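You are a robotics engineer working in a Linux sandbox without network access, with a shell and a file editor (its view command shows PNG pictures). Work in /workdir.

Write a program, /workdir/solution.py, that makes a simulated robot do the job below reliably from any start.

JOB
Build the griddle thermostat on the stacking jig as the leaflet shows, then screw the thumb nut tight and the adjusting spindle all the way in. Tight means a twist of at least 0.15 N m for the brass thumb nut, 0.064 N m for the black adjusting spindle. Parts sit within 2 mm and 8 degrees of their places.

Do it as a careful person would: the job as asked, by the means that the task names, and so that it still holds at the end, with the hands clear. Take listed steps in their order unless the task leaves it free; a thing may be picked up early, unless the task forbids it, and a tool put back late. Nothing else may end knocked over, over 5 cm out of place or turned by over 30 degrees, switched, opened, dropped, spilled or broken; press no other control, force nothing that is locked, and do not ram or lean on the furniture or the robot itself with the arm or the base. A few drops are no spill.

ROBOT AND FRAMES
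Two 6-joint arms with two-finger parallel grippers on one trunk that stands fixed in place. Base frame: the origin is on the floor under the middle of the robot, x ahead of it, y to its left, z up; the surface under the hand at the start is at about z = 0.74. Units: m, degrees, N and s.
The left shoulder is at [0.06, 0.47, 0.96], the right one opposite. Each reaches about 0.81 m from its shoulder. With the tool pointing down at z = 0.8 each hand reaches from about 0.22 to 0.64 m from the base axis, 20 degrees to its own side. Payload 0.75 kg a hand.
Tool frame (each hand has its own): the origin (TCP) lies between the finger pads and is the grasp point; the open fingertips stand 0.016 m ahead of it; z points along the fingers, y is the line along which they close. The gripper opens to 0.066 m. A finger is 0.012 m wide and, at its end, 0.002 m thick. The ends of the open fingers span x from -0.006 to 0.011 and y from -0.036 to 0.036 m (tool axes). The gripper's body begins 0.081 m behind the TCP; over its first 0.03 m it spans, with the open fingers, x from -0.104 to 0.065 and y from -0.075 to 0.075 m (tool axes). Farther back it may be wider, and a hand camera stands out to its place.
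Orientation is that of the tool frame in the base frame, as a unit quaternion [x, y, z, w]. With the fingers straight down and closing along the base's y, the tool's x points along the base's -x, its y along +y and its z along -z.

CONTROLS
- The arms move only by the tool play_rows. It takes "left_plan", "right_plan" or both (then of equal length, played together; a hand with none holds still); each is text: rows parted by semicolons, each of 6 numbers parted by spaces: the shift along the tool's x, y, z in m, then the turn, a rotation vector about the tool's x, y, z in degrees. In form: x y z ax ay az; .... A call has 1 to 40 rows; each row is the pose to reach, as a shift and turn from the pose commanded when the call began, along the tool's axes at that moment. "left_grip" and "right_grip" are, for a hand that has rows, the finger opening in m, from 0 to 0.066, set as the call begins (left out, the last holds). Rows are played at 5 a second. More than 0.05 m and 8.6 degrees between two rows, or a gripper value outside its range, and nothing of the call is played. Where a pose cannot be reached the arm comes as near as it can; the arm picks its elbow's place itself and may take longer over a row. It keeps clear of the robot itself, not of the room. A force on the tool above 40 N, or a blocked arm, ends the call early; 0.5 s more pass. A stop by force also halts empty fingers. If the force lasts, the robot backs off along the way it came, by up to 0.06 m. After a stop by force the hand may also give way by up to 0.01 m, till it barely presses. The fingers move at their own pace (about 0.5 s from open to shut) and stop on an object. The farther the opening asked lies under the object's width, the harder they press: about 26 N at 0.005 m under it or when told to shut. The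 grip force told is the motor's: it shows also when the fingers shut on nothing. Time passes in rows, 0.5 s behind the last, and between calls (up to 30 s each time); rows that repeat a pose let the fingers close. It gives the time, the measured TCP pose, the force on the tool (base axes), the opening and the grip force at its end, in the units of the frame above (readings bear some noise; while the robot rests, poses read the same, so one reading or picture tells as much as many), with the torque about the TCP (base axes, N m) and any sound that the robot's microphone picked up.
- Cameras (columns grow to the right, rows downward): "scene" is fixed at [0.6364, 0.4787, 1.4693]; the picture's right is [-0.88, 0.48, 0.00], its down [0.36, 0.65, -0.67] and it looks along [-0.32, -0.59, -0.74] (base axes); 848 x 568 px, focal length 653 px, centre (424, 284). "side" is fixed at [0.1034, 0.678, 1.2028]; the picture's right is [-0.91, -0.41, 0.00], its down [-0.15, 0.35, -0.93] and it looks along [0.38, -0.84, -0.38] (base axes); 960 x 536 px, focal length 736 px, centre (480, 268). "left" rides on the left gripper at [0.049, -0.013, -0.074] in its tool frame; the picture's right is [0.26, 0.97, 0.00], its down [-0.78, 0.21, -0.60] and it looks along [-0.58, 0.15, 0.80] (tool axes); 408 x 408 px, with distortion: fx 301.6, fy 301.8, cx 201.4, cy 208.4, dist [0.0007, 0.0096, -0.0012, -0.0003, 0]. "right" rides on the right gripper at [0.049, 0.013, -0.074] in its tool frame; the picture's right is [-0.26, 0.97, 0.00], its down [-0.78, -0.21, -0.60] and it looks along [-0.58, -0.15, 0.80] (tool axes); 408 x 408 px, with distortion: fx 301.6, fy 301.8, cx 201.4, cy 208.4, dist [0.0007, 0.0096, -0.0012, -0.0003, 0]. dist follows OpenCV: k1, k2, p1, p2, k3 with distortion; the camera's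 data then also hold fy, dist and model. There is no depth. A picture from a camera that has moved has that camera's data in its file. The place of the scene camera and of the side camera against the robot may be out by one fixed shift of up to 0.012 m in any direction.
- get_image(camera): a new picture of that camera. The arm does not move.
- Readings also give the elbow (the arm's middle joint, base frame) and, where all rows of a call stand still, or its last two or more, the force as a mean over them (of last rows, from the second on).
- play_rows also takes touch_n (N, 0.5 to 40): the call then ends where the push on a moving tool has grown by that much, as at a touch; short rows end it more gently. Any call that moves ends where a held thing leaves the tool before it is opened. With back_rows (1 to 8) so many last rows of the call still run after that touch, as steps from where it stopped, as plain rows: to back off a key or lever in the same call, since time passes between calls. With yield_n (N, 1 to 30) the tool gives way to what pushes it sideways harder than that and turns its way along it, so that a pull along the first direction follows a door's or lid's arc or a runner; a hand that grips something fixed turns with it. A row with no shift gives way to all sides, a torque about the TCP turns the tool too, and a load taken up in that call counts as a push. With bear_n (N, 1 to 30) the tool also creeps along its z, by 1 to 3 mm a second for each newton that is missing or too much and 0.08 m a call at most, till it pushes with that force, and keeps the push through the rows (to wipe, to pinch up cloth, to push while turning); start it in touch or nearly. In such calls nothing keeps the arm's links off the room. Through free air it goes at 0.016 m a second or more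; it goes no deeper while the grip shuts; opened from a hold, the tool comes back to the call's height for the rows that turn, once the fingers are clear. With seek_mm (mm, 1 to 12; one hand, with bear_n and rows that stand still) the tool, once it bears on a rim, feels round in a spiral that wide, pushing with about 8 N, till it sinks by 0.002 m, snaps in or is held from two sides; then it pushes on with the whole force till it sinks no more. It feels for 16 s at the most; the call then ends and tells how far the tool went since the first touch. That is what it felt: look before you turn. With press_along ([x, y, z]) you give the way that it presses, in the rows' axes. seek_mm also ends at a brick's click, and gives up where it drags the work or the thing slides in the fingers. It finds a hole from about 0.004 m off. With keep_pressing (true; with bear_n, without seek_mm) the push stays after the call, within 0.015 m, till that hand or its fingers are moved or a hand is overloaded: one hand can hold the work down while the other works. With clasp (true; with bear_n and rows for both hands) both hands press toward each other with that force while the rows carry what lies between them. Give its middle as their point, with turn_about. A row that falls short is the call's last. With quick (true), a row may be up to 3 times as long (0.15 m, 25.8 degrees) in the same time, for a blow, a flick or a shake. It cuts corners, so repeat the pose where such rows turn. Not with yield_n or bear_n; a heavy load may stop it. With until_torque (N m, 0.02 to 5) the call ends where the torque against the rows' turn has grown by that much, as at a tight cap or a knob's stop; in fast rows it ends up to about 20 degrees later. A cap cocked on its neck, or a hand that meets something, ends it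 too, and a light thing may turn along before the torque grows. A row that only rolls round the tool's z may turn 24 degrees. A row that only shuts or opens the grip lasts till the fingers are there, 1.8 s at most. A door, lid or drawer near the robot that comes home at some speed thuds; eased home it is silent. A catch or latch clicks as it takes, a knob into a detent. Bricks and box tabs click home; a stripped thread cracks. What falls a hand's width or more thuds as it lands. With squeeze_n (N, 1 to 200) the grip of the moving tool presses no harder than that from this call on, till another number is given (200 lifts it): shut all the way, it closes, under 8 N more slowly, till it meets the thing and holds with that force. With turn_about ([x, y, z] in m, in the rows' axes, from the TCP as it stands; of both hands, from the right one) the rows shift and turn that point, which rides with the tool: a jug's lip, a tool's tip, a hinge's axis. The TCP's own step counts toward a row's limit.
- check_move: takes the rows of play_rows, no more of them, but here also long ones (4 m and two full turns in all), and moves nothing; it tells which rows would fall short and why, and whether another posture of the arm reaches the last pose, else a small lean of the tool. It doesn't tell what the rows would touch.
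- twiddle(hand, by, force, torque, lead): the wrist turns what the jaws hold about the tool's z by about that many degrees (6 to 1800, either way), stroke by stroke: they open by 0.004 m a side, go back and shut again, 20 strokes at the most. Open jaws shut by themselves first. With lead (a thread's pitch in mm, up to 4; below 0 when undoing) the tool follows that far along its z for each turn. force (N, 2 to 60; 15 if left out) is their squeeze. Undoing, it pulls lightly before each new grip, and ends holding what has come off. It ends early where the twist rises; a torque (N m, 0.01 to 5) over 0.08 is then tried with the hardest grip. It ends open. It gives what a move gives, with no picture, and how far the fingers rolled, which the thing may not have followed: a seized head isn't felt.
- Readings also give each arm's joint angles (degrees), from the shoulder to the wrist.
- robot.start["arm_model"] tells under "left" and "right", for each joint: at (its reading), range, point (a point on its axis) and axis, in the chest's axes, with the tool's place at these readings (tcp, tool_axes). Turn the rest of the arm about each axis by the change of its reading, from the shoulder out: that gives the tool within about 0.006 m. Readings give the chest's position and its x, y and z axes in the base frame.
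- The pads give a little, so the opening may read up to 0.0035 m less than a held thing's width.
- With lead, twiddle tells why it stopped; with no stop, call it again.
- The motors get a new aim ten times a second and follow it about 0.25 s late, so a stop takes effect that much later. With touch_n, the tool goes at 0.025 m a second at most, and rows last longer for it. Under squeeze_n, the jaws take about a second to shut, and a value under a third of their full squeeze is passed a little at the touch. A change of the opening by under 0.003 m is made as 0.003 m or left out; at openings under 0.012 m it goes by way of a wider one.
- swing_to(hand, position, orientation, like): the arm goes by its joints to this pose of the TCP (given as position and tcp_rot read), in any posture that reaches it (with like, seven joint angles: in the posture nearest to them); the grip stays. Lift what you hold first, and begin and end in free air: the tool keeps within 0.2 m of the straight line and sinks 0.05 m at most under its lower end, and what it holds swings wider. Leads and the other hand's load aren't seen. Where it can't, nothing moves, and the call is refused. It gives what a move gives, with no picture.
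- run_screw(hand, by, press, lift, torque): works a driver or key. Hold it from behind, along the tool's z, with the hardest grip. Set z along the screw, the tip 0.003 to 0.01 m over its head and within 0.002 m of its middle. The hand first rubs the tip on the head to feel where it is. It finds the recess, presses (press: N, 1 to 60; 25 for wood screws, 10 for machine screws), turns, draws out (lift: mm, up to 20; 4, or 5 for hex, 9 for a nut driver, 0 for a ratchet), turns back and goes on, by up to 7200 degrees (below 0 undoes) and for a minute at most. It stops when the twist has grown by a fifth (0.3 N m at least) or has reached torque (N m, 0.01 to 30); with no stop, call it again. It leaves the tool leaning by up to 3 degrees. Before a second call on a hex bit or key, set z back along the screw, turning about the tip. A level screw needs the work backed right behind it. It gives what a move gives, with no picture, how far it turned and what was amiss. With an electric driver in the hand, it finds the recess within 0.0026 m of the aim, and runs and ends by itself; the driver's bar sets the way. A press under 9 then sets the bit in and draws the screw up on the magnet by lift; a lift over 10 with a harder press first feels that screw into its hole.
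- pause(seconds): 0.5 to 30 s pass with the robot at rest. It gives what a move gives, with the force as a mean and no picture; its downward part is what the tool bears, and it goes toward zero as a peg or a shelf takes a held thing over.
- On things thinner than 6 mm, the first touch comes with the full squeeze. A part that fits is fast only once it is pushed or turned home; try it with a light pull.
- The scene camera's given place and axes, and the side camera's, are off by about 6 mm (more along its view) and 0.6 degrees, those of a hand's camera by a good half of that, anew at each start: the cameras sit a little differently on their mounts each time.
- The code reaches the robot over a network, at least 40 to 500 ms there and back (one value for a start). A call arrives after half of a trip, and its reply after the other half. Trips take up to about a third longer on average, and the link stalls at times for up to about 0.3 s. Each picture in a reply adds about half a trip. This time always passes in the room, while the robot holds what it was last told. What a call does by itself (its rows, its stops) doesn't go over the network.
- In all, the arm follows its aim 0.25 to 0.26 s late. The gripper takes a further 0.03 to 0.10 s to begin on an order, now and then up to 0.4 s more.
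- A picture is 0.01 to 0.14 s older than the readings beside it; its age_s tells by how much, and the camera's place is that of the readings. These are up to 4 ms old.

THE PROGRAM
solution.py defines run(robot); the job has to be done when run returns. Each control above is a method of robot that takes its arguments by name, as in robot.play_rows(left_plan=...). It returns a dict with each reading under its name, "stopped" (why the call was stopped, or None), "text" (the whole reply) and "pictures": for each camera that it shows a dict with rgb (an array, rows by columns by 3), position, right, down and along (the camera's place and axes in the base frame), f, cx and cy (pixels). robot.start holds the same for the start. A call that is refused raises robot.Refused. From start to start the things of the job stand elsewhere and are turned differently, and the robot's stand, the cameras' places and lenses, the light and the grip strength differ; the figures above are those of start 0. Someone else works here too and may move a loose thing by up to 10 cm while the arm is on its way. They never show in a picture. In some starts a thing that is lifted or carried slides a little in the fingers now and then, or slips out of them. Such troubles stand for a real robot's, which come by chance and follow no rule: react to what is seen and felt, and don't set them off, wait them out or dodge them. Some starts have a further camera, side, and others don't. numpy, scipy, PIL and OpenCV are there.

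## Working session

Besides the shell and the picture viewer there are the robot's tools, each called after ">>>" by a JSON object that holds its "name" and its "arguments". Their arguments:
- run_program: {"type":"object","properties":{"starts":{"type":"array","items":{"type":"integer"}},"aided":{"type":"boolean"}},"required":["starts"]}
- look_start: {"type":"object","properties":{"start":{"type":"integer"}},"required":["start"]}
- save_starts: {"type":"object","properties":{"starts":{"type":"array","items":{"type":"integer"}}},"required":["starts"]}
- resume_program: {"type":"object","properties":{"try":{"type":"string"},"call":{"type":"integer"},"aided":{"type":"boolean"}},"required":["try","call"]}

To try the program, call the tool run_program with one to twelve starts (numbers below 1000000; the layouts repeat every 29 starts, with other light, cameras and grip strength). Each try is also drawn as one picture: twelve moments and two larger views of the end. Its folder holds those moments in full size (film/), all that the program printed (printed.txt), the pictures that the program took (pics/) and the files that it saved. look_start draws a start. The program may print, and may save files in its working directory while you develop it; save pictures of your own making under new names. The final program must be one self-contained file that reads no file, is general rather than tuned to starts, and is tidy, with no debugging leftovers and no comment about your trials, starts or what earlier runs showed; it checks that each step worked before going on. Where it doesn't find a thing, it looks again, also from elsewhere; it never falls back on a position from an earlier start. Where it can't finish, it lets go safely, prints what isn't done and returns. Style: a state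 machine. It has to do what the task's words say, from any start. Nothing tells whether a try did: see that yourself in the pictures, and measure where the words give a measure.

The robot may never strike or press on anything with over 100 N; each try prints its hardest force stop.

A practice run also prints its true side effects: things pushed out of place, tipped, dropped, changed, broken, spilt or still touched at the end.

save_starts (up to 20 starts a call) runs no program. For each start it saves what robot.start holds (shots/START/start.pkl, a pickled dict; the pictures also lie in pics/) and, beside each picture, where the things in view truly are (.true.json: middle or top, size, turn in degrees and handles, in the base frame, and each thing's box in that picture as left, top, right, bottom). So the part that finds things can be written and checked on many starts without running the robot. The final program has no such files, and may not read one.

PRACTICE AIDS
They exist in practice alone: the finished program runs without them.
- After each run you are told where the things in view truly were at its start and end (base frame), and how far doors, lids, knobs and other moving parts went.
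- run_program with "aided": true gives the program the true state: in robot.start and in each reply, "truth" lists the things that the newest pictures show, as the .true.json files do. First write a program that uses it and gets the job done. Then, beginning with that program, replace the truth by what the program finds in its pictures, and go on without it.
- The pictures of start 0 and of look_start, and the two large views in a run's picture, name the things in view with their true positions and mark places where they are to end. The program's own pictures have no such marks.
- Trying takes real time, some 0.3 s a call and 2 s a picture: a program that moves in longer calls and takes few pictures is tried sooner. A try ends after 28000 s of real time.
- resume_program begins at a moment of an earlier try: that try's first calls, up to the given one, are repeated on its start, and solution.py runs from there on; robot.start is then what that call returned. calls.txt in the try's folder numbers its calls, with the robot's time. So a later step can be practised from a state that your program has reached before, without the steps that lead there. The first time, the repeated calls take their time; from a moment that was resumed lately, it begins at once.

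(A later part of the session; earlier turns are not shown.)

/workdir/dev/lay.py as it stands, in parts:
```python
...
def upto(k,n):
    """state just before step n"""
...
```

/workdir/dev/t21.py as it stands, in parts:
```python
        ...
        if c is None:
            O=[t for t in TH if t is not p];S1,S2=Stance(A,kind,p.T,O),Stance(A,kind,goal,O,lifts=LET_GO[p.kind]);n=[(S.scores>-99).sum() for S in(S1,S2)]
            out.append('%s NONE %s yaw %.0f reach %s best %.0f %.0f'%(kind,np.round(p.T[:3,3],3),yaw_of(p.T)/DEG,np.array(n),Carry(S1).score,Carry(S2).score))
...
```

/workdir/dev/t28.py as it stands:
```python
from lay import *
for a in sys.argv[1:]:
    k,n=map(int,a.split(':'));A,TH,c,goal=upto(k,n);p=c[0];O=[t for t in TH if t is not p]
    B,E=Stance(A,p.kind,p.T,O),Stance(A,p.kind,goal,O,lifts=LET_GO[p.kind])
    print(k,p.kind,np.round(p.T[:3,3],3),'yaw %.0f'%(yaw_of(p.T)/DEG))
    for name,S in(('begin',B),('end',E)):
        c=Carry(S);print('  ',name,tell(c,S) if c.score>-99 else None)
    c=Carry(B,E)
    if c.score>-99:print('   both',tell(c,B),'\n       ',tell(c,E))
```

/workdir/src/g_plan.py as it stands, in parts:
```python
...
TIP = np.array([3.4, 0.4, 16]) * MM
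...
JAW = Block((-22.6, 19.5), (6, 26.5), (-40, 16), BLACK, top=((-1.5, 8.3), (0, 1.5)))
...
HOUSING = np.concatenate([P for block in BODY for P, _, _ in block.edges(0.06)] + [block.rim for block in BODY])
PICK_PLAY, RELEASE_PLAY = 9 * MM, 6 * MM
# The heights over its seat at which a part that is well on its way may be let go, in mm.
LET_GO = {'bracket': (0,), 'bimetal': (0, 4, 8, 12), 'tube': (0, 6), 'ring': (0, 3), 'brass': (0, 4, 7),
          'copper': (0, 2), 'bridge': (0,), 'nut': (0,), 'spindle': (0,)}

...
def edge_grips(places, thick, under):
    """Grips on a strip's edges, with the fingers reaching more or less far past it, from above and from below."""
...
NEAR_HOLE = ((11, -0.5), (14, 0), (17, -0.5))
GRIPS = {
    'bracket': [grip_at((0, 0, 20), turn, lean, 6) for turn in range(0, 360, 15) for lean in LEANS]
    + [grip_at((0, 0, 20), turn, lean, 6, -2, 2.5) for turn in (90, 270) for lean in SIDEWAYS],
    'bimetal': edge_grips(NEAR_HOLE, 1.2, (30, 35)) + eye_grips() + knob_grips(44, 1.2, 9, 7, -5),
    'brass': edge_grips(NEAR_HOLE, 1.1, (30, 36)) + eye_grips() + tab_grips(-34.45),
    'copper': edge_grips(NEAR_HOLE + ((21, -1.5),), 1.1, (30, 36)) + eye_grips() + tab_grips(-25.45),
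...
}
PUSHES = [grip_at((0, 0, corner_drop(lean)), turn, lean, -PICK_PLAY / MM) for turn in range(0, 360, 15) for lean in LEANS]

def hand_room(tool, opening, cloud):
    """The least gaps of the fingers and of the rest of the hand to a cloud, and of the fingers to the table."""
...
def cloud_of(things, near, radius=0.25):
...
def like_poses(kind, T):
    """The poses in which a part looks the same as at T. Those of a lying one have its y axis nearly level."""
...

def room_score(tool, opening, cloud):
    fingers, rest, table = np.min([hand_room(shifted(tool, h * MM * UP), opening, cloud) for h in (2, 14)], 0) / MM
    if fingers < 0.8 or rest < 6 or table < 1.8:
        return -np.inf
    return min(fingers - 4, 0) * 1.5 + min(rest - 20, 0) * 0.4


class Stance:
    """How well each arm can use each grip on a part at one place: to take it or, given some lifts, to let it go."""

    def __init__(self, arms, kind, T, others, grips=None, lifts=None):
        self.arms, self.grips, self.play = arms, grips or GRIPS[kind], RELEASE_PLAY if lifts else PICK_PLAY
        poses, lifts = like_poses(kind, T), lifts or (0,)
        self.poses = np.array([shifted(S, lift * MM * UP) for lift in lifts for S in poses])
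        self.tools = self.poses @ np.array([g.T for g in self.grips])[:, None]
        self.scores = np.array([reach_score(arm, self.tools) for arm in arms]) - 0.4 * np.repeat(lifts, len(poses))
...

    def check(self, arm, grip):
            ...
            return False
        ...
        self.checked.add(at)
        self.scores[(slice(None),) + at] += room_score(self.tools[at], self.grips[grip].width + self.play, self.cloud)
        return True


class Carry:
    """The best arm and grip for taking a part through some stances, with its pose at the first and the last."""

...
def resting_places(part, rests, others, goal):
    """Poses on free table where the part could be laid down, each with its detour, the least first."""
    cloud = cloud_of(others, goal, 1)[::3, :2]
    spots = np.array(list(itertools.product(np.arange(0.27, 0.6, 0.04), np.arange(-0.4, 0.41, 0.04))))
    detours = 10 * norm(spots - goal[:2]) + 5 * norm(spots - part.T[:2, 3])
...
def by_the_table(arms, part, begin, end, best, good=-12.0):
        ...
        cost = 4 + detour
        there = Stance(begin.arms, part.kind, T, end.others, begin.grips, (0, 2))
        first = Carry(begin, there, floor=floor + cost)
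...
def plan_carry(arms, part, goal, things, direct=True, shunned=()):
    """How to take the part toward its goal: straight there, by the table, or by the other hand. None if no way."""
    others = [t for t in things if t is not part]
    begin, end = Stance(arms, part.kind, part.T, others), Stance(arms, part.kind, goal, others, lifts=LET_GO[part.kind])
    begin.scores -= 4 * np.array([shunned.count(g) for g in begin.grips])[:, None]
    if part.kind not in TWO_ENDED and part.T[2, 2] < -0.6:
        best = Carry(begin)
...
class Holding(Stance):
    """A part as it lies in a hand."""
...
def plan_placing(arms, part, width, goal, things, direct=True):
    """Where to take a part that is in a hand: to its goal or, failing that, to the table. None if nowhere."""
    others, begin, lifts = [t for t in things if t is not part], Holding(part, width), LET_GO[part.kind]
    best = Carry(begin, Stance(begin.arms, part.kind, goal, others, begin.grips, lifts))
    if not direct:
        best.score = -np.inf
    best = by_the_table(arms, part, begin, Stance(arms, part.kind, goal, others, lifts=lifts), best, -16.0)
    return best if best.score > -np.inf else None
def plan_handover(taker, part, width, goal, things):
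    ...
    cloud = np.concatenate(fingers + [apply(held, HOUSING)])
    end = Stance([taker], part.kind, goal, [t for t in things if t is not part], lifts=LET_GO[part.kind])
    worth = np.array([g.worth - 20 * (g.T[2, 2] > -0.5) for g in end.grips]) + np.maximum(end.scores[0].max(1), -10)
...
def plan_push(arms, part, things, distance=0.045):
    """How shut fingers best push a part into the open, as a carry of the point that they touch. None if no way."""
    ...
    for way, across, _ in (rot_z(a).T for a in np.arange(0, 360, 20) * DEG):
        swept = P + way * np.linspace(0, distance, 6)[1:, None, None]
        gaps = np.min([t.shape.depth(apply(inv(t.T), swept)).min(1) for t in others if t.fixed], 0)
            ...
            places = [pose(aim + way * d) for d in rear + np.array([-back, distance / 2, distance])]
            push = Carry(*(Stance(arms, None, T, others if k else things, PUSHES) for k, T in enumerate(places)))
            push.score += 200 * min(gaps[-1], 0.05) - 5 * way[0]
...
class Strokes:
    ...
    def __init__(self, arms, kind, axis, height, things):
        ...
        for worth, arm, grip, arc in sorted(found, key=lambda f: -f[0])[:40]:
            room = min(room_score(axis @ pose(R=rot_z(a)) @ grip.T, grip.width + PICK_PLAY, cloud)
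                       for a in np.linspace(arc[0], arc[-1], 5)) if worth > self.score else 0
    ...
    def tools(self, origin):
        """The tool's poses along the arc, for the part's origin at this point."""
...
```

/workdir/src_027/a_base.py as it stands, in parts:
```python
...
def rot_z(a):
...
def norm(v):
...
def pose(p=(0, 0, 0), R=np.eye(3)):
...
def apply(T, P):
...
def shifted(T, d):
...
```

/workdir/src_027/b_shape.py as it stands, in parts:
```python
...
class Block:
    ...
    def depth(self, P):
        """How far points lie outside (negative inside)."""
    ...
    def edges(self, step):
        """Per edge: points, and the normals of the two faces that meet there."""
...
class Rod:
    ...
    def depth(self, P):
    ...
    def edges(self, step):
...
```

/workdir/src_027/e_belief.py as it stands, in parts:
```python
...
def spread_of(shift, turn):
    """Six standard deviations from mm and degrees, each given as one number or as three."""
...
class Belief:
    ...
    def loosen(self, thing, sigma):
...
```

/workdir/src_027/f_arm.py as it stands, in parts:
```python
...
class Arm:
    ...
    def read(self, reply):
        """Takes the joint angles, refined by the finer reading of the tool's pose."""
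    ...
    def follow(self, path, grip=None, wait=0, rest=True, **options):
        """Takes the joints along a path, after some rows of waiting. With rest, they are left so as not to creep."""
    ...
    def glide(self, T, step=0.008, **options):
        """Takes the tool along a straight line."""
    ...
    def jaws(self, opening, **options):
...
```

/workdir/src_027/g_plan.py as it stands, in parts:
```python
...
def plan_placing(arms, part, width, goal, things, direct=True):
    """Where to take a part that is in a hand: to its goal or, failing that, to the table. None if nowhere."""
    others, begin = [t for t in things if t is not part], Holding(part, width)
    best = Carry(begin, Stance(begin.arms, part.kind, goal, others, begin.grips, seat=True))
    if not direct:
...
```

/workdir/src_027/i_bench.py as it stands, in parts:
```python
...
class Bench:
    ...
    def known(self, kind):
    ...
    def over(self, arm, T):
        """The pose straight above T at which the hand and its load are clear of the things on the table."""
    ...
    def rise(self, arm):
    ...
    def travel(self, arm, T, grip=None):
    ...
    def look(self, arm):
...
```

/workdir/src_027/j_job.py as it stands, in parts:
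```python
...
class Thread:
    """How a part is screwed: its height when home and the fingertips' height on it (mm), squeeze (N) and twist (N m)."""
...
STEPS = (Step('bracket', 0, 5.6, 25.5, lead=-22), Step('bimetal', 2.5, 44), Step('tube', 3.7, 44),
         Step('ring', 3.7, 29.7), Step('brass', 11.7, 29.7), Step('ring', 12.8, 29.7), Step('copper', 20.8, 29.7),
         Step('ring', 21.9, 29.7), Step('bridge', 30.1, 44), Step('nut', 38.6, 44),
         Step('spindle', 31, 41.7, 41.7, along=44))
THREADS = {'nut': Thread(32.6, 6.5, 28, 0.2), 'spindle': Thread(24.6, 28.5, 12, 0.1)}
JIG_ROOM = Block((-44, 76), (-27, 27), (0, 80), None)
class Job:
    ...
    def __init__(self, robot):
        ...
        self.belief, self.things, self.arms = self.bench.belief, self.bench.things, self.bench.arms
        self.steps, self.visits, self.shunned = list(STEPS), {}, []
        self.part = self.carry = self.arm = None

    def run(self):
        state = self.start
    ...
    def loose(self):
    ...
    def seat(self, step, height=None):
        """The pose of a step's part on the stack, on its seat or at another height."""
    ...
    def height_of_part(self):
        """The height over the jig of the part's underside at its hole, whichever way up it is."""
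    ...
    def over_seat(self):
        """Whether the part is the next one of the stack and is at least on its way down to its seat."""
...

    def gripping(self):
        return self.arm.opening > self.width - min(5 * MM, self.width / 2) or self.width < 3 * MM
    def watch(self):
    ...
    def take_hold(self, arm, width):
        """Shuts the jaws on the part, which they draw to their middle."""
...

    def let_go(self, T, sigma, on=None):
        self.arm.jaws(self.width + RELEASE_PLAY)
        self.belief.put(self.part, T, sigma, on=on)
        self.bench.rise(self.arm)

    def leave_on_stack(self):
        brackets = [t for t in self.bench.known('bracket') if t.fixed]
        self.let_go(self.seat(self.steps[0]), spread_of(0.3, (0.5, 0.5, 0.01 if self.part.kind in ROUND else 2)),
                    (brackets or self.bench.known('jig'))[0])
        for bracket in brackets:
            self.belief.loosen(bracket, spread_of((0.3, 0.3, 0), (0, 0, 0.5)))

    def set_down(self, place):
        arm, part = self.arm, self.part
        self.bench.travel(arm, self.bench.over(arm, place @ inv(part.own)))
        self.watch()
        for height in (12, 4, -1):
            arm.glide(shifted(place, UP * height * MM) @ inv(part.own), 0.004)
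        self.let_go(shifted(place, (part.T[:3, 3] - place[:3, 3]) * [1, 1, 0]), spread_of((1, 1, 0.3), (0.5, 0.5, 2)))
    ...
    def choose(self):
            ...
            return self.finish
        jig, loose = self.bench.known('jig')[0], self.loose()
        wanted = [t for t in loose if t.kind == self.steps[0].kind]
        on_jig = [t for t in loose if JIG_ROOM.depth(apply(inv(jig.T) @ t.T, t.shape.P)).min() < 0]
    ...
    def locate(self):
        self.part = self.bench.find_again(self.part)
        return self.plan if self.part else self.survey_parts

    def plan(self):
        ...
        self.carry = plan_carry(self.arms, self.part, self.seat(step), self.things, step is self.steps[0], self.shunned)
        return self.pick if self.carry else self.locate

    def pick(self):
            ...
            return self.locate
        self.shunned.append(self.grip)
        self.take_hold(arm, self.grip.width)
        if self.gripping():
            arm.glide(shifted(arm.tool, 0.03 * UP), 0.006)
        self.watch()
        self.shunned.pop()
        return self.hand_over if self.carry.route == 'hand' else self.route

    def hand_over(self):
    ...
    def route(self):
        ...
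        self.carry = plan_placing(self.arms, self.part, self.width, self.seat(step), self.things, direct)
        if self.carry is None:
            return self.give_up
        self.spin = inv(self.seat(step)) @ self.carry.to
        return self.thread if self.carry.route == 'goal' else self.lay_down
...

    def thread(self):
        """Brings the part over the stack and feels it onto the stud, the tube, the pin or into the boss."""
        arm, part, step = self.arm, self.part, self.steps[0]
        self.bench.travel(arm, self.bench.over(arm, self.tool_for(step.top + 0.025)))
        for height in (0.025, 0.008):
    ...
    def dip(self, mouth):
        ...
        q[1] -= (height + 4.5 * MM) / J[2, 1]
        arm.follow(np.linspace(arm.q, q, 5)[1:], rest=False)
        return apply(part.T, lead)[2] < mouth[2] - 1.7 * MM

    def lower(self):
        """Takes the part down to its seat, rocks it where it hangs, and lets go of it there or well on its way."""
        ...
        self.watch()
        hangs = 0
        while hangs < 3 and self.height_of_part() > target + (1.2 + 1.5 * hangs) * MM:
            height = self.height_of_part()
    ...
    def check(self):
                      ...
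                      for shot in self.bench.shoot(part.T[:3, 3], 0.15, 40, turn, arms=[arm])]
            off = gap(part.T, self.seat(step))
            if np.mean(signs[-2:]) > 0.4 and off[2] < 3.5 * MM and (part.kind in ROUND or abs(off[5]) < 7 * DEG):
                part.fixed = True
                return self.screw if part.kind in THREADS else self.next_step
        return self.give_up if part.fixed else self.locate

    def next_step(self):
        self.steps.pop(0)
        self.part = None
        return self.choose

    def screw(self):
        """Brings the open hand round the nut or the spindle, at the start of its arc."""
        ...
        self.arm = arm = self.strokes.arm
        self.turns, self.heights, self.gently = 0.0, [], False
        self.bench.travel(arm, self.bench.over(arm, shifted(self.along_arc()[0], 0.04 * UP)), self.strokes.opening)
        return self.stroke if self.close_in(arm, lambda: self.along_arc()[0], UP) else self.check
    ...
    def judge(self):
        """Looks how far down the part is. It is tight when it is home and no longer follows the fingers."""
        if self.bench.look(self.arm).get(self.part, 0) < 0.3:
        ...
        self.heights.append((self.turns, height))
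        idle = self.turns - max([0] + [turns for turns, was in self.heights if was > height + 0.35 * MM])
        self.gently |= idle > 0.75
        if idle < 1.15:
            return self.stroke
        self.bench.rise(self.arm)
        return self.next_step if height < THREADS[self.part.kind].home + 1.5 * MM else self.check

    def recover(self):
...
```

```bash
cd /workdir && python3 - <<'E'
def rep(a,b,n=1):
    global s
    assert s.count(a)==n,(a,s.count(a));s=s.replace(a,b)
p='src/g_plan.py';s=open(p).read()
rep('''    fingers, rest, table = np.min([hand_room(shifted(tool, h * MM * UP), opening, cloud) for h in (2, 14)], 0) / MM
    if fingers < 0.8 or rest < 6 or table < 1.8:
        return -np.inf
    return min(fingers - 4, 0) * 1.5 + min(rest - 20, 0) * 0.4
''','''    """About 0 where the hand has ample room, and very low where it would brush against something."""
    fingers, rest, table = np.min([hand_room(shifted(tool, h * MM * UP), opening, cloud) for h in (2, 14)], 0) / MM
    if fingers < -1.5 or rest < 2 or table < 1.2:
        return -np.inf
    return min(fingers - 4, 0) * 1.5 + min(rest - 20, 0) * 0.4 - 15 * (fingers < 0.8 or rest < 6 or table < 1.8)
''')
rep('''    if part.kind not in TWO_ENDED and part.T[2, 2] < -0.6:''','''    if part.kind not in TWO_ENDED and part.T[2, 2] < -0.6:''')
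open(p,'w').write(s)

p='src/j_job.py';s=open(p).read()
rep('''        return self.pick if self.carry else self.locate
''','''        return self.pick if self.carry and self.fumbles < 3 else self.push

    def push(self):
        """Pushes a part that cannot be taken where it lies into the open."""
        push, self.fumbles = plan_push(self.arms, self.part, self.things), 0
        if push is None:
            return self.pick if self.carry else self.pass_over
        arm, start, end = push.arm, push.start @ push.grip.T, push.to @ push.grip.T
        self.bench.travel(arm, self.bench.over(arm, shifted(start, 0.03 * UP)), 0)
        for height in (0.03, 0.008):
            arm.glide(shifted(start, height * UP))
            self.bench.look(arm)
        for T in (start, end):
            arm.glide(T, 0.003)
        self.belief.put(self.part, shifted(self.part.T, 0.8 * (end - start)[:3, 3]), spread_of(10, 20))
        self.bench.rise(arm)
        return self.locate

    def pass_over(self):
        """Leaves a part where it is for now."""
        self.passed.append(self.part)
        return self.choose
''')
rep('''        self.steps, self.visits, self.shunned = list(STEPS), {}, []
''','''        self.steps, self.visits, self.shunned, self.passed, self.fumbles = list(STEPS), {}, [], [], 0
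''')
rep('''        jig, loose = self.bench.known('jig')[0], self.loose()
''','''        jig, loose = self.bench.known('jig')[0], [t for t in self.loose() if t not in self.passed]
''')
rep('''        self.shunned.append(self.grip)
        self.take_hold(arm, self.grip.width)
''','''        self.shunned.append(self.grip)
        self.fumbles += 1
        self.take_hold(arm, self.grip.width)
''')
rep('''        self.shunned.pop()
''','''        self.shunned.pop()
        self.fumbles = 0
''')
rep('''        if self.carry is None:
            return self.give_up
        self.spin''','''        if self.carry is None:
            return self.put_back
        self.spin''')
rep('''    def thread(self):''','''    def put_back(self):
        self.shunned.append(self.grip)
        self.set_down(self.source)
        return self.choose

    def thread(self):''')
rep('''        arm.follow(np.linspace(arm.q, q, 5)[1:], rest=False)
        return apply''','''        arm.follow(np.linspace(arm.q, q, 5)[1:], rest=False)
        if apply(part.T, lead)[2] < mouth[2] - 1.7 * MM:
            self.watch()
        return apply''')
rep('''        self.watch()
        hangs = 0
''','''        hangs = 0
''')
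rep('''        self.steps.pop(0)
        self.part = None
''','''        self.steps.pop(0)
        self.part, self.passed, self.stalled = None, [], False
''')
rep('''        self.part = self.carry = self.arm = None
''','''        self.part = self.carry = self.arm = None
        self.stalled = False
''')
rep('''                return self.screw if part.kind in THREADS else self.next_step
''','''                done = part.kind not in THREADS or self.stalled and self.height_of_part() < THREADS[part.kind].home + 1.2 * MM
                return self.next_step if done else self.screw
''')
rep('''        self.turns, self.heights, self.gently = 0.0, [], False
''','''        self.turns, self.heights, self.gently, self.stalled = 0.0, [], False, False
''')
rep('''        """Looks how far down the part is. It is tight when it is home and no longer follows the fingers."""''',
'''        """Looks how far down the part is, to tell when it no longer follows the fingers. The first turn doesn't count."""''')
rep('''        idle = self.turns - max([0] + [turns for turns, was in self.heights if was > height + 0.35 * MM])
        self.gently |= idle > 0.75
        if idle < 1.15:
            return self.stroke
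        self.bench.rise(self.arm)
        return self.next_step if height < THREADS[self.part.kind].home + 1.5 * MM else self.check
''','''        idle = self.turns - max([1] + [turns for turns, was in self.heights if was > height + 0.35 * MM])
        self.gently |= idle > 0.85
        if idle < 1.35:
            return self.stroke
        self.stalled = True
        self.bench.rise(self.arm)
        return self.check
''')
rep("'spindle': Thread(24.6, 28.5, 12, 0.1)","'spindle': Thread(24.6, 28.5, 12, 0.1)")
open(p,'w').write(s)
E
cd dev; export OPENBLAS_NUM_THREADS=1; (timeout 570 python3 t31.py 1 150 > /tmp/a.txt 2>&1 & timeout 570 python3 t21.py $(seq 0 28) > /tmp/b.txt 2>&1; wait; cat /tmp/a.txt /tmp/b.txt)
```

```text
11 ring in jig [-40.  49. -10.] yaw 170 tilt 0 ('goal', -25) begin -24 without loose -24 1s
   PUSH left [-57. -21.   0.] score 6 then -5 9s
5 bridge in jig [-115.   -2.   -0.] yaw 115 tilt 98 None begin -32 without loose -32 8s
1 bimetal in jig [-14. -11.   8.] yaw 75 tilt 22 ('table', -5) begin -5 without loose -5 48s
   PUSH right [-31. -53.   0.] score -8 then -1 5s
2 ring in jig [75. 69. -3.] yaw 50 tilt 91 None begin -inf without loose -inf 0s
   PUSH left [39. 33.  0.] score -3 then -2 15s
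1 spindle in jig [-26.  49.   4.] yaw 169 tilt 180 None begin -inf without loose -inf 0s
   PUSH left [-61.   0.   0.] score 4 then -6 22s
12 bimetal in jig [-22.   1.   1.] yaw -135 tilt 170 None begin -inf without loose -inf 0s
   PUSH right [ 11. -60.   0.] score -39 then -6 15s
4 bimetal in jig [-3. 54. -9.] yaw -127 tilt 0 None begin -inf without loose -inf 6s
6 nut in jig [-17. -19.  12.] yaw -27 tilt 90 ('goal', -28) begin -26 without loose -26 0s
2 bimetal in jig [-254.  -90.   -6.] yaw -131 tilt 28 ('table', -6) begin -5 without loose -5 42s
16 bimetal in jig [-94.  -5.  -6.] yaw 111 tilt 8 ('table', -2) begin 0 without loose 0 40s
9 ring in jig [ 27.  85. -10.] yaw -171 tilt 0 ('goal', -28) begin -27 without loose -6 1s
1 ring in jig [236.  11.  -2.] yaw -24 tilt 0 ('goal', -23) begin -22 without loose 0 3s
4 bimetal in jig [17. 62. -9.] yaw -133 tilt 0 ('table', -16) begin -15 without loose -15 35s
2 ring in jig [-9. 22.  4.] yaw 1 tilt 0 ('goal', -38) begin -35 without loose -35 2s
{'ring': '45/46', 'nut': '11/11', 'spindle': '20/21', 'brass': '11/11', 'copper': '13/13', 'bridge': '10/11', 'tube': '9/9', 'bimetal': '15/17', 'bracket': '11/11'}
0 copper goal l -4 w1 h0; spindle table l -3 w25 h-0 2s
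1 copper goal l -4 w1 h0 2s
2 bimetal goal l -10 w20 h4; brass goal l -5 w1 h0; copper table l -1 w16 h-0 2s
3 ring goal r -12 w22 h3; brass goal l -6 w1 h0; copper goal r -3 w1 h0; bridge goal r -3 w15 h0 5s
4  2s
5 bracket table r -2 w6 h-0 2s
6 bracket table r -1 w6 h-0; brass goal l -6 w1 h0; copper goal r -3 w1 h0; bridge goal r -3 w15 h0 3s
7 brass goal l -6 w1 h0; bridge goal r -5 w15 h0 4s
8  2s
9 copper table r -4 w1 h-0; spindle table r -3 w25 h-0 7s
10 brass goal l -6 w1 h0; bridge hand r 0 w16 h-0 2s
11 spindle table r -3 w25 h-0 3s
12 spindle table l -3 w25 h-0 3s
13 bridge goal r -3 w15 h0; spindle NONE [0.51 0.   0.76] yaw -141 reach [ 37 447] best -inf 0 3s
14 copper table r -13 w16 h-0; bridge goal r -4 w15 h0 5s
15 brass goal l -6 w1 h0; copper table l -5 w1 h-0; bridge goal r -3 w15 h0 4s
16 copper goal r -6 w1 h0; bridge goal r -3 w15 h0 5s
17 copper table l -2 w16 h-0 2s
18  2s
19 bridge goal r -3 w15 h0 2s
20 bimetal goal r -12 w20 h8; brass table l -2 w16 h-0; bridge goal r -3 w15 h0 9s
21 bridge hand r -1 w16 h-0; spindle table l -4 w25 h-0 2s
22 bridge goal r -3 w15 h0 2s
23 bimetal goal l -15 w20 h4; tube table l -6 w12 h-0; brass goal l -11 w1 h0; copper goal r -11 w20 h2; bridge goal r -5 w15 h0 11s
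24 bimetal goal l -12 w20 h0; brass goal l -5 w1 h0; copper table l -4 w16 h-0 4s
25 copper goal l -4 w1 h0; bridge goal r -3 w15 h0 2s
26  3s
27  3s
28 copper goal l -4 w1 h0; bridge goal r -3 w15 h0 3s
```

```bash
cd /workdir && python3 - <<'E'
def rep(a,b,n=1):
    global s
    assert s.count(a)==n,(a,s.count(a));s=s.replace(a,b)
p='src/g_plan.py';s=open(p).read()
rep('''def room_score(tool, opening, cloud):
    """About 0 where the hand has ample room, and very low where it would brush against something."""
    fingers, rest, table = np.min([hand_room(shifted(tool, h * MM * UP), opening, cloud) for h in (2, 14)], 0) / MM
''','''def room_score(tool, width, play, cloud):
    """About 0 where the hand has ample room, open and shut, and very low where it would brush against something."""
    rooms = [hand_room(shifted(tool, h * MM * UP), width + play, cloud) for h in (2, 14)]
    shut = np.array(hand_room(shifted(tool, 0.5 * MM * UP), width, cloud)) + 1.5 * MM
    fingers, rest, table = np.min(rooms + [shut], 0) / MM
''')
rep("room_score(self.tools[at], self.grips[grip].width + self.play, self.cloud)","room_score(self.tools[at], self.grips[grip].width, self.play, self.cloud)")
rep("room_score(axis @ pose(R=rot_z(a)) @ grip.T, grip.width + PICK_PLAY, cloud)","room_score(axis @ pose(R=rot_z(a)) @ grip.T, grip.width, PICK_PLAY, cloud)")
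rep("turn, lean, -PICK_PLAY / MM) for turn","turn, lean, 0) for turn")
rep("Stance(arms, None, T, others if k else things, PUSHES)","Stance(arms, None, T, others if k else things, PUSHES, play=0)")
rep('''    """How well each arm can use each grip on a part at one place: to take it or, given some lifts, to let it go."""

    def __init__(self, arms, kind, T, others, grips=None, lifts=None):
        self.arms, self.grips, self.play = arms, grips or GRIPS[kind], RELEASE_PLAY if lifts else PICK_PLAY
        poses, lifts = like_poses(kind, T), lifts or (0,)
''','''    """How well each arm can use each grip on a part at one place, or lifted over it, with this play of the jaws."""

    def __init__(self, arms, kind, T, others, grips=None, play=PICK_PLAY, lifts=(0,)):
        self.arms, self.grips, self.play, poses = arms, grips or GRIPS[kind], play, like_poses(kind, T)
''')
rep("begin.grips, (0, 2))","begin.grips, RELEASE_PLAY, (0, 2))")
rep('''class Carry:''','''def at_seat(arms, kind, goal, others, grips=None):
    return Stance(arms, kind, goal, others, grips, RELEASE_PLAY, LET_GO.get(kind, (0,)))


class Carry:''')
rep('''LET_GO = {'bracket': (0,), 'bimetal': (0, 4, 8, 12), 'tube': (0, 6), 'ring': (0, 3), 'brass': (0, 4, 7),
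          'copper': (0, 2), 'bridge': (0,), 'nut': (0,), 'spindle': (0,)}''','''LET_GO = {'bimetal': (0, 4, 8, 12), 'brass': (0, 4, 7), 'copper': (0, 2), 'ring': (0, 3), 'tube': (0, 6)}''')
rep("Stance(arms, part.kind, goal, others, lifts=LET_GO[part.kind])","at_seat(arms, part.kind, goal, others)")
rep('''    others, begin, lifts = [t for t in things if t is not part], Holding(part, width), LET_GO[part.kind]
    best = Carry(begin, Stance(begin.arms, part.kind, goal, others, begin.grips, lifts))''','''    others, begin = [t for t in things if t is not part], Holding(part, width)
    best = Carry(begin, at_seat(begin.arms, part.kind, goal, others, begin.grips))''')
rep("Stance(arms, part.kind, goal, others, lifts=lifts)","at_seat(arms, part.kind, goal, others)")
rep("Stance([taker], part.kind, goal, [t for t in things if t is not part], lifts=LET_GO[part.kind])","at_seat([taker], part.kind, goal, [t for t in things if t is not part])")
rep("edge_grips(NEAR_HOLE, 1.2, (30, 35))","edge_grips(NEAR_HOLE + ((27, -0.5),), 1.2, (30, 35))")
rep("edge_grips(NEAR_HOLE, 1.1, (30, 36))","edge_grips(NEAR_HOLE + ((27, -0.5),), 1.1, (30, 36))")
rep('''    """Poses on free table where the part could be laid down, each with its detour, the least first."""
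    cloud = cloud_of(others, goal, 1)[::3, :2]
''','''    """Poses where the part could be laid down, each with its detour: on the rack's rails, then on free table."""
    for rack in (t for t in others if t.kind == 'rack' and part.kind in ('bimetal', 'brass')):
        for T in (rack.T @ pose(np.array([-35, y, 17]) * MM) for y in (-42, 0, 42)):
            if all(t.shape.depth(apply(inv(t.T) @ T, part.shape.P)).min() > 0.012 for t in others if not t.fixed):
                yield 1, T
    cloud = cloud_of(others, goal, 1)[::3, :2]
''')
rep("np.linspace(0, distance, 6)[1:, None, None]","np.linspace(0, distance, 10)[1:, None, None]")
open(p,'w').write(s)

p='src/j_job.py';s=open(p).read()
rep('''    def gripping(self):''','''    def seated(self):
        part, step = self.part, self.steps[0]
        return (self.over_seat() and self.height_of_part() < step.seat + 3.5 * MM
                and (part.T[2, 2] > 0.9 or part.kind in TWO_ENDED and part.T[2, 2] < -0.9)
                and (part.kind in ROUND or abs(gap(part.T, self.seat(step))[5]) < 7 * DEG))

    def gripping(self):''')
rep('''    def let_go(self, T, sigma, on=None):
        self.arm.jaws(self.width + RELEASE_PLAY)
        self.belief.put(self.part, T, sigma, on=on)
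        self.bench.rise(self.arm)

    def leave_on_stack(self):
        brackets = [t for t in self.bench.known('bracket') if t.fixed]
        self.let_go(self.seat(self.steps[0]), spread_of(0.3, (0.5, 0.5, 0.01 if self.part.kind in ROUND else 2)),
                    (brackets or self.bench.known('jig'))[0])
        for bracket in brackets:
            self.belief.loosen(bracket, spread_of((0.3, 0.3, 0), (0, 0, 0.5)))
''','''    def let_go(self, T, sigma):
        self.arm.jaws(self.width + RELEASE_PLAY)
        self.belief.put(self.part, T, sigma)
        self.bench.rise(self.arm)

    def tie_to_stack(self, height=None):
        """Takes the part to be on the stack, on its seat or at this height."""
        brackets = [t for t in self.bench.known('bracket') if t.fixed]
        sigma = spread_of(0.3, (0.5, 0.5, 0.01 if self.part.kind in ROUND else 2))
        self.belief.put(self.part, self.seat(self.steps[0], height), sigma, on=(brackets or self.bench.known('jig'))[0])
        for bracket in brackets:
            self.belief.loosen(bracket, spread_of((0.3, 0.3, 0), (0, 0, 0.5)))

    def leave_on_stack(self):
        self.let_go(self.part.T, spread_of(1, 2))
        self.tie_to_stack()
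''')
rep('''        return self.plan if self.part else self.survey_parts
''','''        if not self.part:
            return self.survey_parts
        if not self.seated():
            return self.plan
        self.tie_to_stack(self.height_of_part() if self.part.kind in THREADS else None)
        return self.accept
''')
a=s.index("            off = gap(part.T, self.seat(step))\n");b=s.index("    def screw(self)")
s=s[:a]+'''            if np.mean(signs[-2:]) > 0.4 and self.seated():
                return self.accept
        return self.locate

    def accept(self):
        """Counts the part to the stack, and goes on to the next step unless it is still to be screwed."""
        self.part.fixed, thread = True, THREADS.get(self.part.kind)
        if thread and not (self.stalled and self.height_of_part() < thread.home + 1.2 * MM):
            return self.screw
        self.steps.pop(0)
        self.part, self.passed, self.stalled = None, [], False
        return self.choose

'''+s[b:]
rep("        arm, part, step = self.arm, self.part, self.steps[0]\n        self.belief.loosen(part, spread_of((0.2","        arm, part = self.arm, self.part\n        self.belief.loosen(part, spread_of((0.2")
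open(p,'w').write(s)
E
cd dev; sed -i 's/Stance(A,p.kind,goal,O,lifts=LET_GO\[p.kind\])/at_seat(A,p.kind,goal,O)/; s/Stance(A,kind,goal,O,lifts=LET_GO\[p.kind\])/at_seat(A,kind,goal,O)/' t21.py t28.py
cat > t32.py <<'E'
"""full plan listing for strips"""
from lay import *
for k in map(int,sys.argv[1:]):
    out=[];t0=time.time()
    for n in range(11):
        A,TH,c,goal=upto(k,n)
        if not c:continue
        p=c[0]
        for leg in range(2):
            c=plan_carry(A,p,goal,TH)
            if c is None:out.append(p.kind+' NONE');break
            if p.kind in STRIPS or c.score<-9 or c.route!='goal':out.append('%s %s%s %.0f w%.0f x%.0f l%.0f h%.0f'%(p.kind[:4],'' if c.route=='goal' else c.route+str(np.round(c.to[:3,3],2)),c.arm.name[0],c.score,c.grip.width*1e3,apply(c.grip.T,TIP)[0]*1e3,np.arccos(-c.grip.T[2,2])/DEG,(c.to-goal)[2,3]*1e3*(c.route=='goal')))
            if c.route!='table':break
            p.own=c.to
    print(k,'; '.join(out),'%.0fs'%(time.time()-t0),flush=True)
E
export OPENBLAS_NUM_THREADS=1; (timeout 570 python3 t32.py 0 1 2 3 4 5 6 7 8 9 10 11 12 13 14 > /tmp/a.txt 2>&1 & timeout 570 python3 t32.py $(seq 15 28) > /tmp/b.txt 2>&1; wait; cat /tmp/a.txt /tmp/b.txt)
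```

```text
0 bime l -4 w16 x14 l30 h4; bras l -3 w1 x-34 l14 h0; copp l -4 w1 x-25 l20 h0; brid r -1 w16 x17 l20 h0; spin table[ 0.44 -0.03  0.74]l -3 w25 x-3 l75 h-0 3s
1 bime l -4 w16 x14 l30 h4; bras l -3 w1 x-34 l14 h0; copp l -4 w1 x-25 l20 h0; brid r -1 w16 x22 l14 h0 2s
2 bime l -11 w20 x2 l30 h4; bras l -5 w1 x-34 l30 h0; copp table[0.48 0.05 0.74]l -1 w16 x14 l8 h-0; copp r -5 w16 x11 l35 h0; brid r -2 w16 x17 l35 h0 4s
3 bime l -9 w16 x11 l50 h4; ring r -12 w22 x0 l50 h3; bras l -6 w1 x-34 l35 h0; copp r -3 w1 x-25 l14 h0; brid r -3 w15 x44 l8 h0 6s
4 bime l -4 w16 x14 l30 h4; bras l -3 w1 x-34 l14 h0; copp l -4 w16 x17 l30 h0; brid r -1 w16 x17 l20 h0 2s
5 brac table[ 0.58 -0.07  0.74]r -2 w6 x0 l40 h-0; bime l -4 w16 x14 l30 h4; bras l -3 w1 x-34 l14 h0; copp l -4 w16 x17 l30 h0; brid r -1 w16 x17 l20 h0 4s
6 brac table[ 0.58 -0.09  0.74]r -1 w6 x0 l20 h-0; bime l -9 w16 x11 l50 h4; bras l -6 w1 x-34 l35 h0; copp r -3 w1 x-25 l14 h0; brid r -3 w15 x44 l8 h0 4s
7 brac r -9 w6 x0 l8 h0; bime l -9 w16 x11 l50 h4; bras l -6 w1 x-34 l35 h0; copp r -2 w16 x14 l8 h2; brid r -5 w15 x44 l20 h0 6s
8 bime l -4 w16 x14 l30 h4; bras l -3 w1 x-34 l14 h0; copp r -3 w16 x11 l20 h2; brid r -2 w16 x27 l14 h0 3s
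9 bime l -4 w16 x14 l30 h4; bras l -3 w1 x-34 l14 h0; copp table[ 0.48 -0.12  0.74]r -4 w1 x-25 l20 h-0; copp r -4 w16 x11 l30 h2; brid r -1 w16 x22 l14 h0; spin table[ 0.57 -0.12  0.74]r -3 w25 x3 l75 h-0 11s
10 bime l -9 w16 x11 l50 h4; bras l -6 w1 x-34 l35 h0; copp l -6 w16 x17 l50 h2; brid hand[ 0.5  -0.24  0.75]r 0 w16 x30 l165 h-0 3s
11 bime l -4 w16 x14 l30 h4; bras l -3 w1 x-34 l14 h0; copp r -3 w16 x11 l20 h2; brid r -1 w16 x22 l14 h0; spin table[ 0.54 -0.11  0.74]r -3 w25 x3 l85 h-0 4s
12 bime l -6 w16 x14 l30 h4; bras l -3 w1 x-34 l14 h0; copp l -4 w16 x17 l30 h0; brid r -1 w16 x22 l20 h0; spin table[ 0.44 -0.03  0.74]l -3 w25 x-3 l75 h-0 4s
13 bime l -4 w16 x14 l30 h4; bras l -3 w1 x-34 l14 h0; copp l -4 w16 x17 l30 h0; brid r -3 w15 x44 l8 h0; spindle NONE 3s
14 bime l -4 w16 x14 l30 h4; bras l -3 w1 x-34 l14 h0; copp table[ 0.38 -0.04  0.74]r -13 w16 x21 l14 h-0; copp r -3 w16 x11 l20 h2; brid r -4 w15 x44 l20 h0 8s
15 bime l -9 w16 x11 l50 h4; bras l -6 w1 x-34 l35 h0; copp table[ 0.38 -0.12  0.74]l -5 w1 x-25 l20 h-0; copp r -2 w16 x14 l8 h2; brid r -3 w15 x44 l8 h0 6s
16 bime l -7 w16 x17 l30 h4; bras l -3 w1 x-34 l14 h0; copp r -6 w1 x-25 l30 h0; brid r -3 w15 x44 l8 h0 9s
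17 bime l -4 w16 x14 l30 h4; bras l -3 w1 x-34 l14 h0; copp table[0.52 0.08 0.74]l -2 w16 x21 l20 h-0; copp l -4 w1 x-25 l25 h0; brid r -1 w16 x17 l20 h0 3s
18 bime l -4 w16 x14 l30 h4; bras l -3 w1 x-34 l14 h0; copp r -3 w16 x11 l20 h2; brid r -2 w16 x27 l14 h0 2s
19 bime l -4 w16 x14 l30 h4; bras l -3 w1 x-34 l14 h0; copp r -3 w16 x11 l20 h2; brid r -3 w15 x44 l8 h0 3s
20 bime table[ 0.43 -0.02  0.74]l -2 w16 x14 l14 h-0; bime r -3 w16 x11 l0 h4; bras table[ 0.38 -0.04  0.74]l -2 w16 x14 l14 h-0; bras r -2 w16 x14 l8 h4; copp r -2 w16 x14 l8 h2; brid r -3 w15 x44 l8 h0 25s
21 bime l -4 w16 x14 l30 h4; bras l -3 w1 x-34 l14 h0; copp l -4 w16 x17 l30 h0; brid hand[ 0.5  -0.21  0.75]r -1 w16 x30 l165 h-0; spin table[0.44 0.01 0.74]l -4 w25 x-3 l95 h-0 3s
22 bime l -4 w16 x14 l30 h4; bras l -3 w1 x-34 l14 h0; copp r -3 w16 x11 l20 h2; brid r -3 w15 x44 l8 h0 3s
23 bime l -18 w20 x3 l45 h4; tube table[0.52 0.08 0.75]l -6 w12 x1 l85 h-0; bras l -11 w1 x-34 l50 h0; copp r -12 w20 x-3 l40 h2; brid r -5 w15 x44 l30 h0 24s
24 bime l -12 w20 x2 l30 h4; bras l -5 w1 x-34 l30 h0; copp table[0.52 0.08 0.74]l -4 w16 x11 l8 h-0; copp l -6 w1 x-25 l30 h0; brid r -2 w16 x13 l35 h0 5s
25 bime l -4 w16 x14 l30 h4; bras l -3 w1 x-34 l14 h0; copp l -4 w1 x-25 l20 h0; brid r -3 w15 x44 l8 h0 2s
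26 bime r -5 w7 x44 l0 h0; bras r -4 w16 x11 l14 h4; copp r -2 w16 x14 l8 h2; brid r -1 w16 x17 l20 h0 5s
27 bime l -4 w16 x14 l30 h4; bras l -3 w1 x-34 l14 h0; copp l -5 w16 x17 l30 h0; brid r -1 w16 x17 l20 h0 3s
28 bime l -8 w16 x17 l35 h4; bras l -3 w1 x-34 l14 h0; copp l -4 w1 x-25 l20 h0; brid r -3 w15 x44 l8 h0 4s
```

```bash
cd /workdir && python3 - <<'E'
def rep(a,b,n=1):
    global s
    assert s.count(a)==n,(a,s.count(a));s=s.replace(a,b)
p='src/g_plan.py';s=open(p).read()
rep('''def room_score(tool, width, play, cloud):
    """About 0 where the hand has ample room, open and shut, and very low where it would brush against something."""
    rooms = [hand_room(shifted(tool, h * MM * UP), width + play, cloud) for h in (2, 14)]
    shut = np.array(hand_room(shifted(tool, 0.5 * MM * UP), width, cloud)) + 1.5 * MM
    fingers, rest, table = np.min(rooms + [shut], 0) / MM
''','''def room_score(tool, opening, cloud):
    """About 0 where the hand has ample room, and very low where it would brush against something."""
    fingers, rest, table = np.min([hand_room(shifted(tool, h * MM * UP), opening, cloud) for h in (2, 14)], 0) / MM
''')
rep('''class Stance:''','''def pinch_score(tool, width, things):
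    """0 where the fingertips can shut to this width without meeting other things."""
    P = JAW_END + [0, width / 2, 0]
    P = apply(tool, np.r_[P, P * [1, -1, 1] + [0, 2 * TIP[1], 0]])
    return 10 * min([0] + [t.shape.depth(apply(inv(t.T), P)).min() / MM + 0.5 for t in things
                           if norm(apply(t.T, t.shape.centre) - P[0]) < t.shape.reach + 0.03])


class Stance:''')
rep('''PICK_PLAY, RELEASE_PLAY''','''JAW_END = np.concatenate([P[P[:, 2] > 0.008] for P, _, _ in JAW.edges(0.002)] + [JAW.rim[1::2]]) + [0, TIP[1], 0]
PICK_PLAY, RELEASE_PLAY''')
rep('''        self.scores[(slice(None),) + at] += room_score(self.tools[at], self.grips[grip].width, self.play, self.cloud)
''','''        tool, width = self.tools[at], self.grips[grip].width
        room = room_score(tool, width + self.play, self.cloud)
        self.scores[(slice(None),) + at] += room if room == -np.inf else room + pinch_score(tool, width, self.others)
''')
rep("room_score(axis @ pose(R=rot_z(a)) @ grip.T, grip.width, PICK_PLAY, cloud)","room_score(axis @ pose(R=rot_z(a)) @ grip.T, grip.width + PICK_PLAY, cloud)")
open(p,'w').write(s)
E
cd dev; export OPENBLAS_NUM_THREADS=1; (timeout 570 python3 t32.py 0 1 2 3 4 5 6 7 8 9 10 11 12 13 14 > /tmp/a.txt 2>&1 & timeout 570 python3 t32.py $(seq 15 28) > /tmp/b.txt 2>&1; wait; cat /tmp/a.txt /tmp/b.txt)
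```

```text
0 bime l -3 w16 x14 l30 h4; bras l -3 w16 x14 l30 h4; copp l -4 w1 x-25 l20 h0; brid r -1 w16 x17 l20 h0; spin table[ 0.44 -0.03  0.74]l -3 w25 x-3 l75 h-0 1s
1 bime l -3 w16 x14 l30 h4; bras l -3 w16 x14 l30 h4; copp l -4 w1 x-25 l20 h0; brid r -1 w16 x22 l14 h0 1s
2 bime table[0.48 0.21 0.76]l -2 w16 x27 l30 h0; bime l -6 w20 x3 l35 h4; bras l -5 w1 x-34 l30 h0; copp table[0.48 0.05 0.74]l -1 w16 x14 l8 h-0; copp r -5 w16 x11 l35 h0; brid r -2 w16 x17 l35 h0 6s
3 bime l -9 w16 x11 l50 h4; ring r -12 w22 x0 l50 h3; bras l -6 w1 x-34 l35 h0; copp r -3 w1 x-25 l14 h0; brid r -3 w15 x44 l8 h0 3s
4 bime l -3 w16 x14 l30 h4; bras l -3 w16 x14 l30 h4; copp l -3 w16 x14 l30 h2; brid r -1 w16 x17 l20 h0 1s
5 brac table[ 0.58 -0.07  0.74]r -2 w6 x0 l40 h-0; bime l -3 w16 x14 l30 h4; bras l -3 w16 x14 l30 h4; copp l -4 w16 x17 l30 h0; brid r -1 w16 x17 l20 h0 2s
6 brac table[ 0.58 -0.09  0.74]r -1 w6 x0 l20 h-0; bime l -9 w16 x11 l50 h4; bras l -6 w1 x-34 l35 h0; copp r -3 w1 x-25 l14 h0; brid r -3 w15 x44 l8 h0 2s
7 brac r -9 w6 x0 l8 h0; bime l -9 w16 x11 l50 h4; bras l -6 w1 x-34 l35 h0; copp r -1 w16 x14 l8 h2; brid r -5 w15 x44 l14 h0 3s
8 bime l -3 w16 x14 l30 h4; bras l -3 w16 x14 l30 h4; copp r -3 w16 x11 l20 h0; brid r -2 w16 x27 l14 h0 1s
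9 bime l -3 w16 x14 l30 h4; bras l -3 w16 x14 l30 h4; copp table[ 0.48 -0.12  0.74]r -4 w1 x-25 l20 h-0; copp r -4 w16 x11 l30 h2; brid r -1 w16 x22 l14 h0; spin table[ 0.57 -0.12  0.74]r -3 w25 x3 l75 h-0 6s
10 bime l -9 w16 x11 l50 h4; bras l -6 w1 x-34 l35 h0; copp l -5 w16 x14 l50 h2; brid hand[ 0.5  -0.24  0.75]r 0 w16 x30 l165 h-0 2s
11 bime l -3 w16 x14 l30 h4; bras l -3 w16 x14 l30 h4; copp r -3 w16 x11 l20 h0; brid r -1 w16 x22 l14 h0; spin table[ 0.54 -0.11  0.74]r -3 w25 x3 l85 h-0 2s
12 bime l -5 w16 x17 l30 h0; bras l -3 w16 x14 l30 h4; copp l -3 w16 x14 l30 h2; brid r -1 w16 x22 l20 h0; spin table[ 0.44 -0.03  0.74]l -3 w25 x-3 l75 h-0 2s
13 bime l -3 w16 x14 l30 h4; bras l -3 w16 x14 l30 h4; copp l -3 w16 x14 l30 h2; brid r -3 w15 x44 l8 h0; spindle NONE 2s
14 bime l -3 w16 x14 l30 h4; bras l -3 w16 x14 l30 h4; copp table[ 0.38 -0.04  0.74]r -22 w16 x21 l14 h-0; copp r -3 w16 x11 l20 h0; brid r -4 w15 x44 l20 h0 4s
15 bime l -9 w16 x11 l50 h4; bras l -6 w1 x-34 l35 h0; copp table[ 0.38 -0.12  0.74]l -5 w1 x-25 l20 h-0; copp r -1 w16 x14 l8 h2; brid r -3 w15 x44 l8 h0 3s
16 bime l -5 w16 x17 l30 h0; bras l -3 w16 x14 l30 h4; copp r -6 w1 x-25 l30 h0; brid r -3 w15 x44 l8 h0 4s
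17 bime l -3 w16 x14 l30 h4; bras l -3 w16 x14 l30 h4; copp table[0.52 0.08 0.74]l -2 w16 x21 l20 h-0; copp l -4 w1 x-25 l25 h0; brid r -1 w16 x17 l20 h0 2s
18 bime l -3 w16 x14 l30 h4; bras l -3 w16 x14 l30 h4; copp r -3 w16 x11 l20 h0; brid r -2 w16 x27 l14 h0 1s
19 bime l -3 w16 x14 l30 h4; bras l -3 w16 x14 l30 h4; copp r -3 w16 x11 l20 h0; brid r -3 w15 x44 l8 h0 2s
20 bime table[ 0.43 -0.02  0.74]l -2 w16 x14 l14 h-0; bime r -3 w16 x11 l0 h4; bras table[ 0.38 -0.04  0.74]l -2 w16 x14 l14 h-0; bras r -2 w16 x14 l8 h0; copp r -1 w16 x14 l8 h2; brid r -3 w15 x44 l8 h0 15s
21 bime l -3 w16 x14 l30 h4; bras l -3 w16 x14 l30 h4; copp l -3 w16 x14 l30 h2; brid hand[ 0.5  -0.21  0.75]r -1 w16 x30 l165 h-0; spin table[0.44 0.01 0.74]l -4 w25 x-3 l95 h-0 2s
22 bime l -3 w16 x14 l30 h4; bras l -3 w16 x14 l30 h4; copp r -3 w16 x11 l20 h0; brid r -3 w15 x44 l8 h0 2s
23 bime table[0.53 0.21 0.76]l -2 w16 x27 l30 h0; bime l -11 w20 x4 l55 h4; tube table[0.52 0.08 0.75]l -6 w12 x1 l85 h-0; bras l -11 w1 x-34 l50 h0; copp r -11 w20 x-3 l40 h2; brid r -5 w15 x44 l30 h0 15s
24 bime table[0.48 0.21 0.76]l -2 w16 x17 l25 h0; bime l -5 w20 x2 l30 h4; bras l -5 w1 x-34 l30 h0; copp table[0.52 0.08 0.74]l -4 w16 x11 l8 h-0; copp l -6 w1 x-25 l30 h0; brid r -2 w16 x13 l35 h0 8s
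25 bime l -3 w16 x14 l30 h4; bras l -3 w16 x14 l30 h4; copp l -4 w1 x-25 l20 h0; brid r -3 w15 x44 l8 h0 1s
26 bime r -5 w16 x11 l0 h4; bras r -4 w16 x11 l14 h4; copp r -1 w16 x14 l8 h2; brid r -1 w16 x17 l25 h0 3s
27 bime l -3 w16 x14 l30 h4; bras l -3 w16 x14 l30 h4; copp l -5 w16 x14 l30 h2; brid r -1 w16 x17 l20 h0 2s
28 bime l -6 w16 x17 l30 h0; bras l -3 w16 x14 l30 h4; copp l -4 w1 x-25 l20 h0; brid r -3 w15 x44 l8 h0 2s
```

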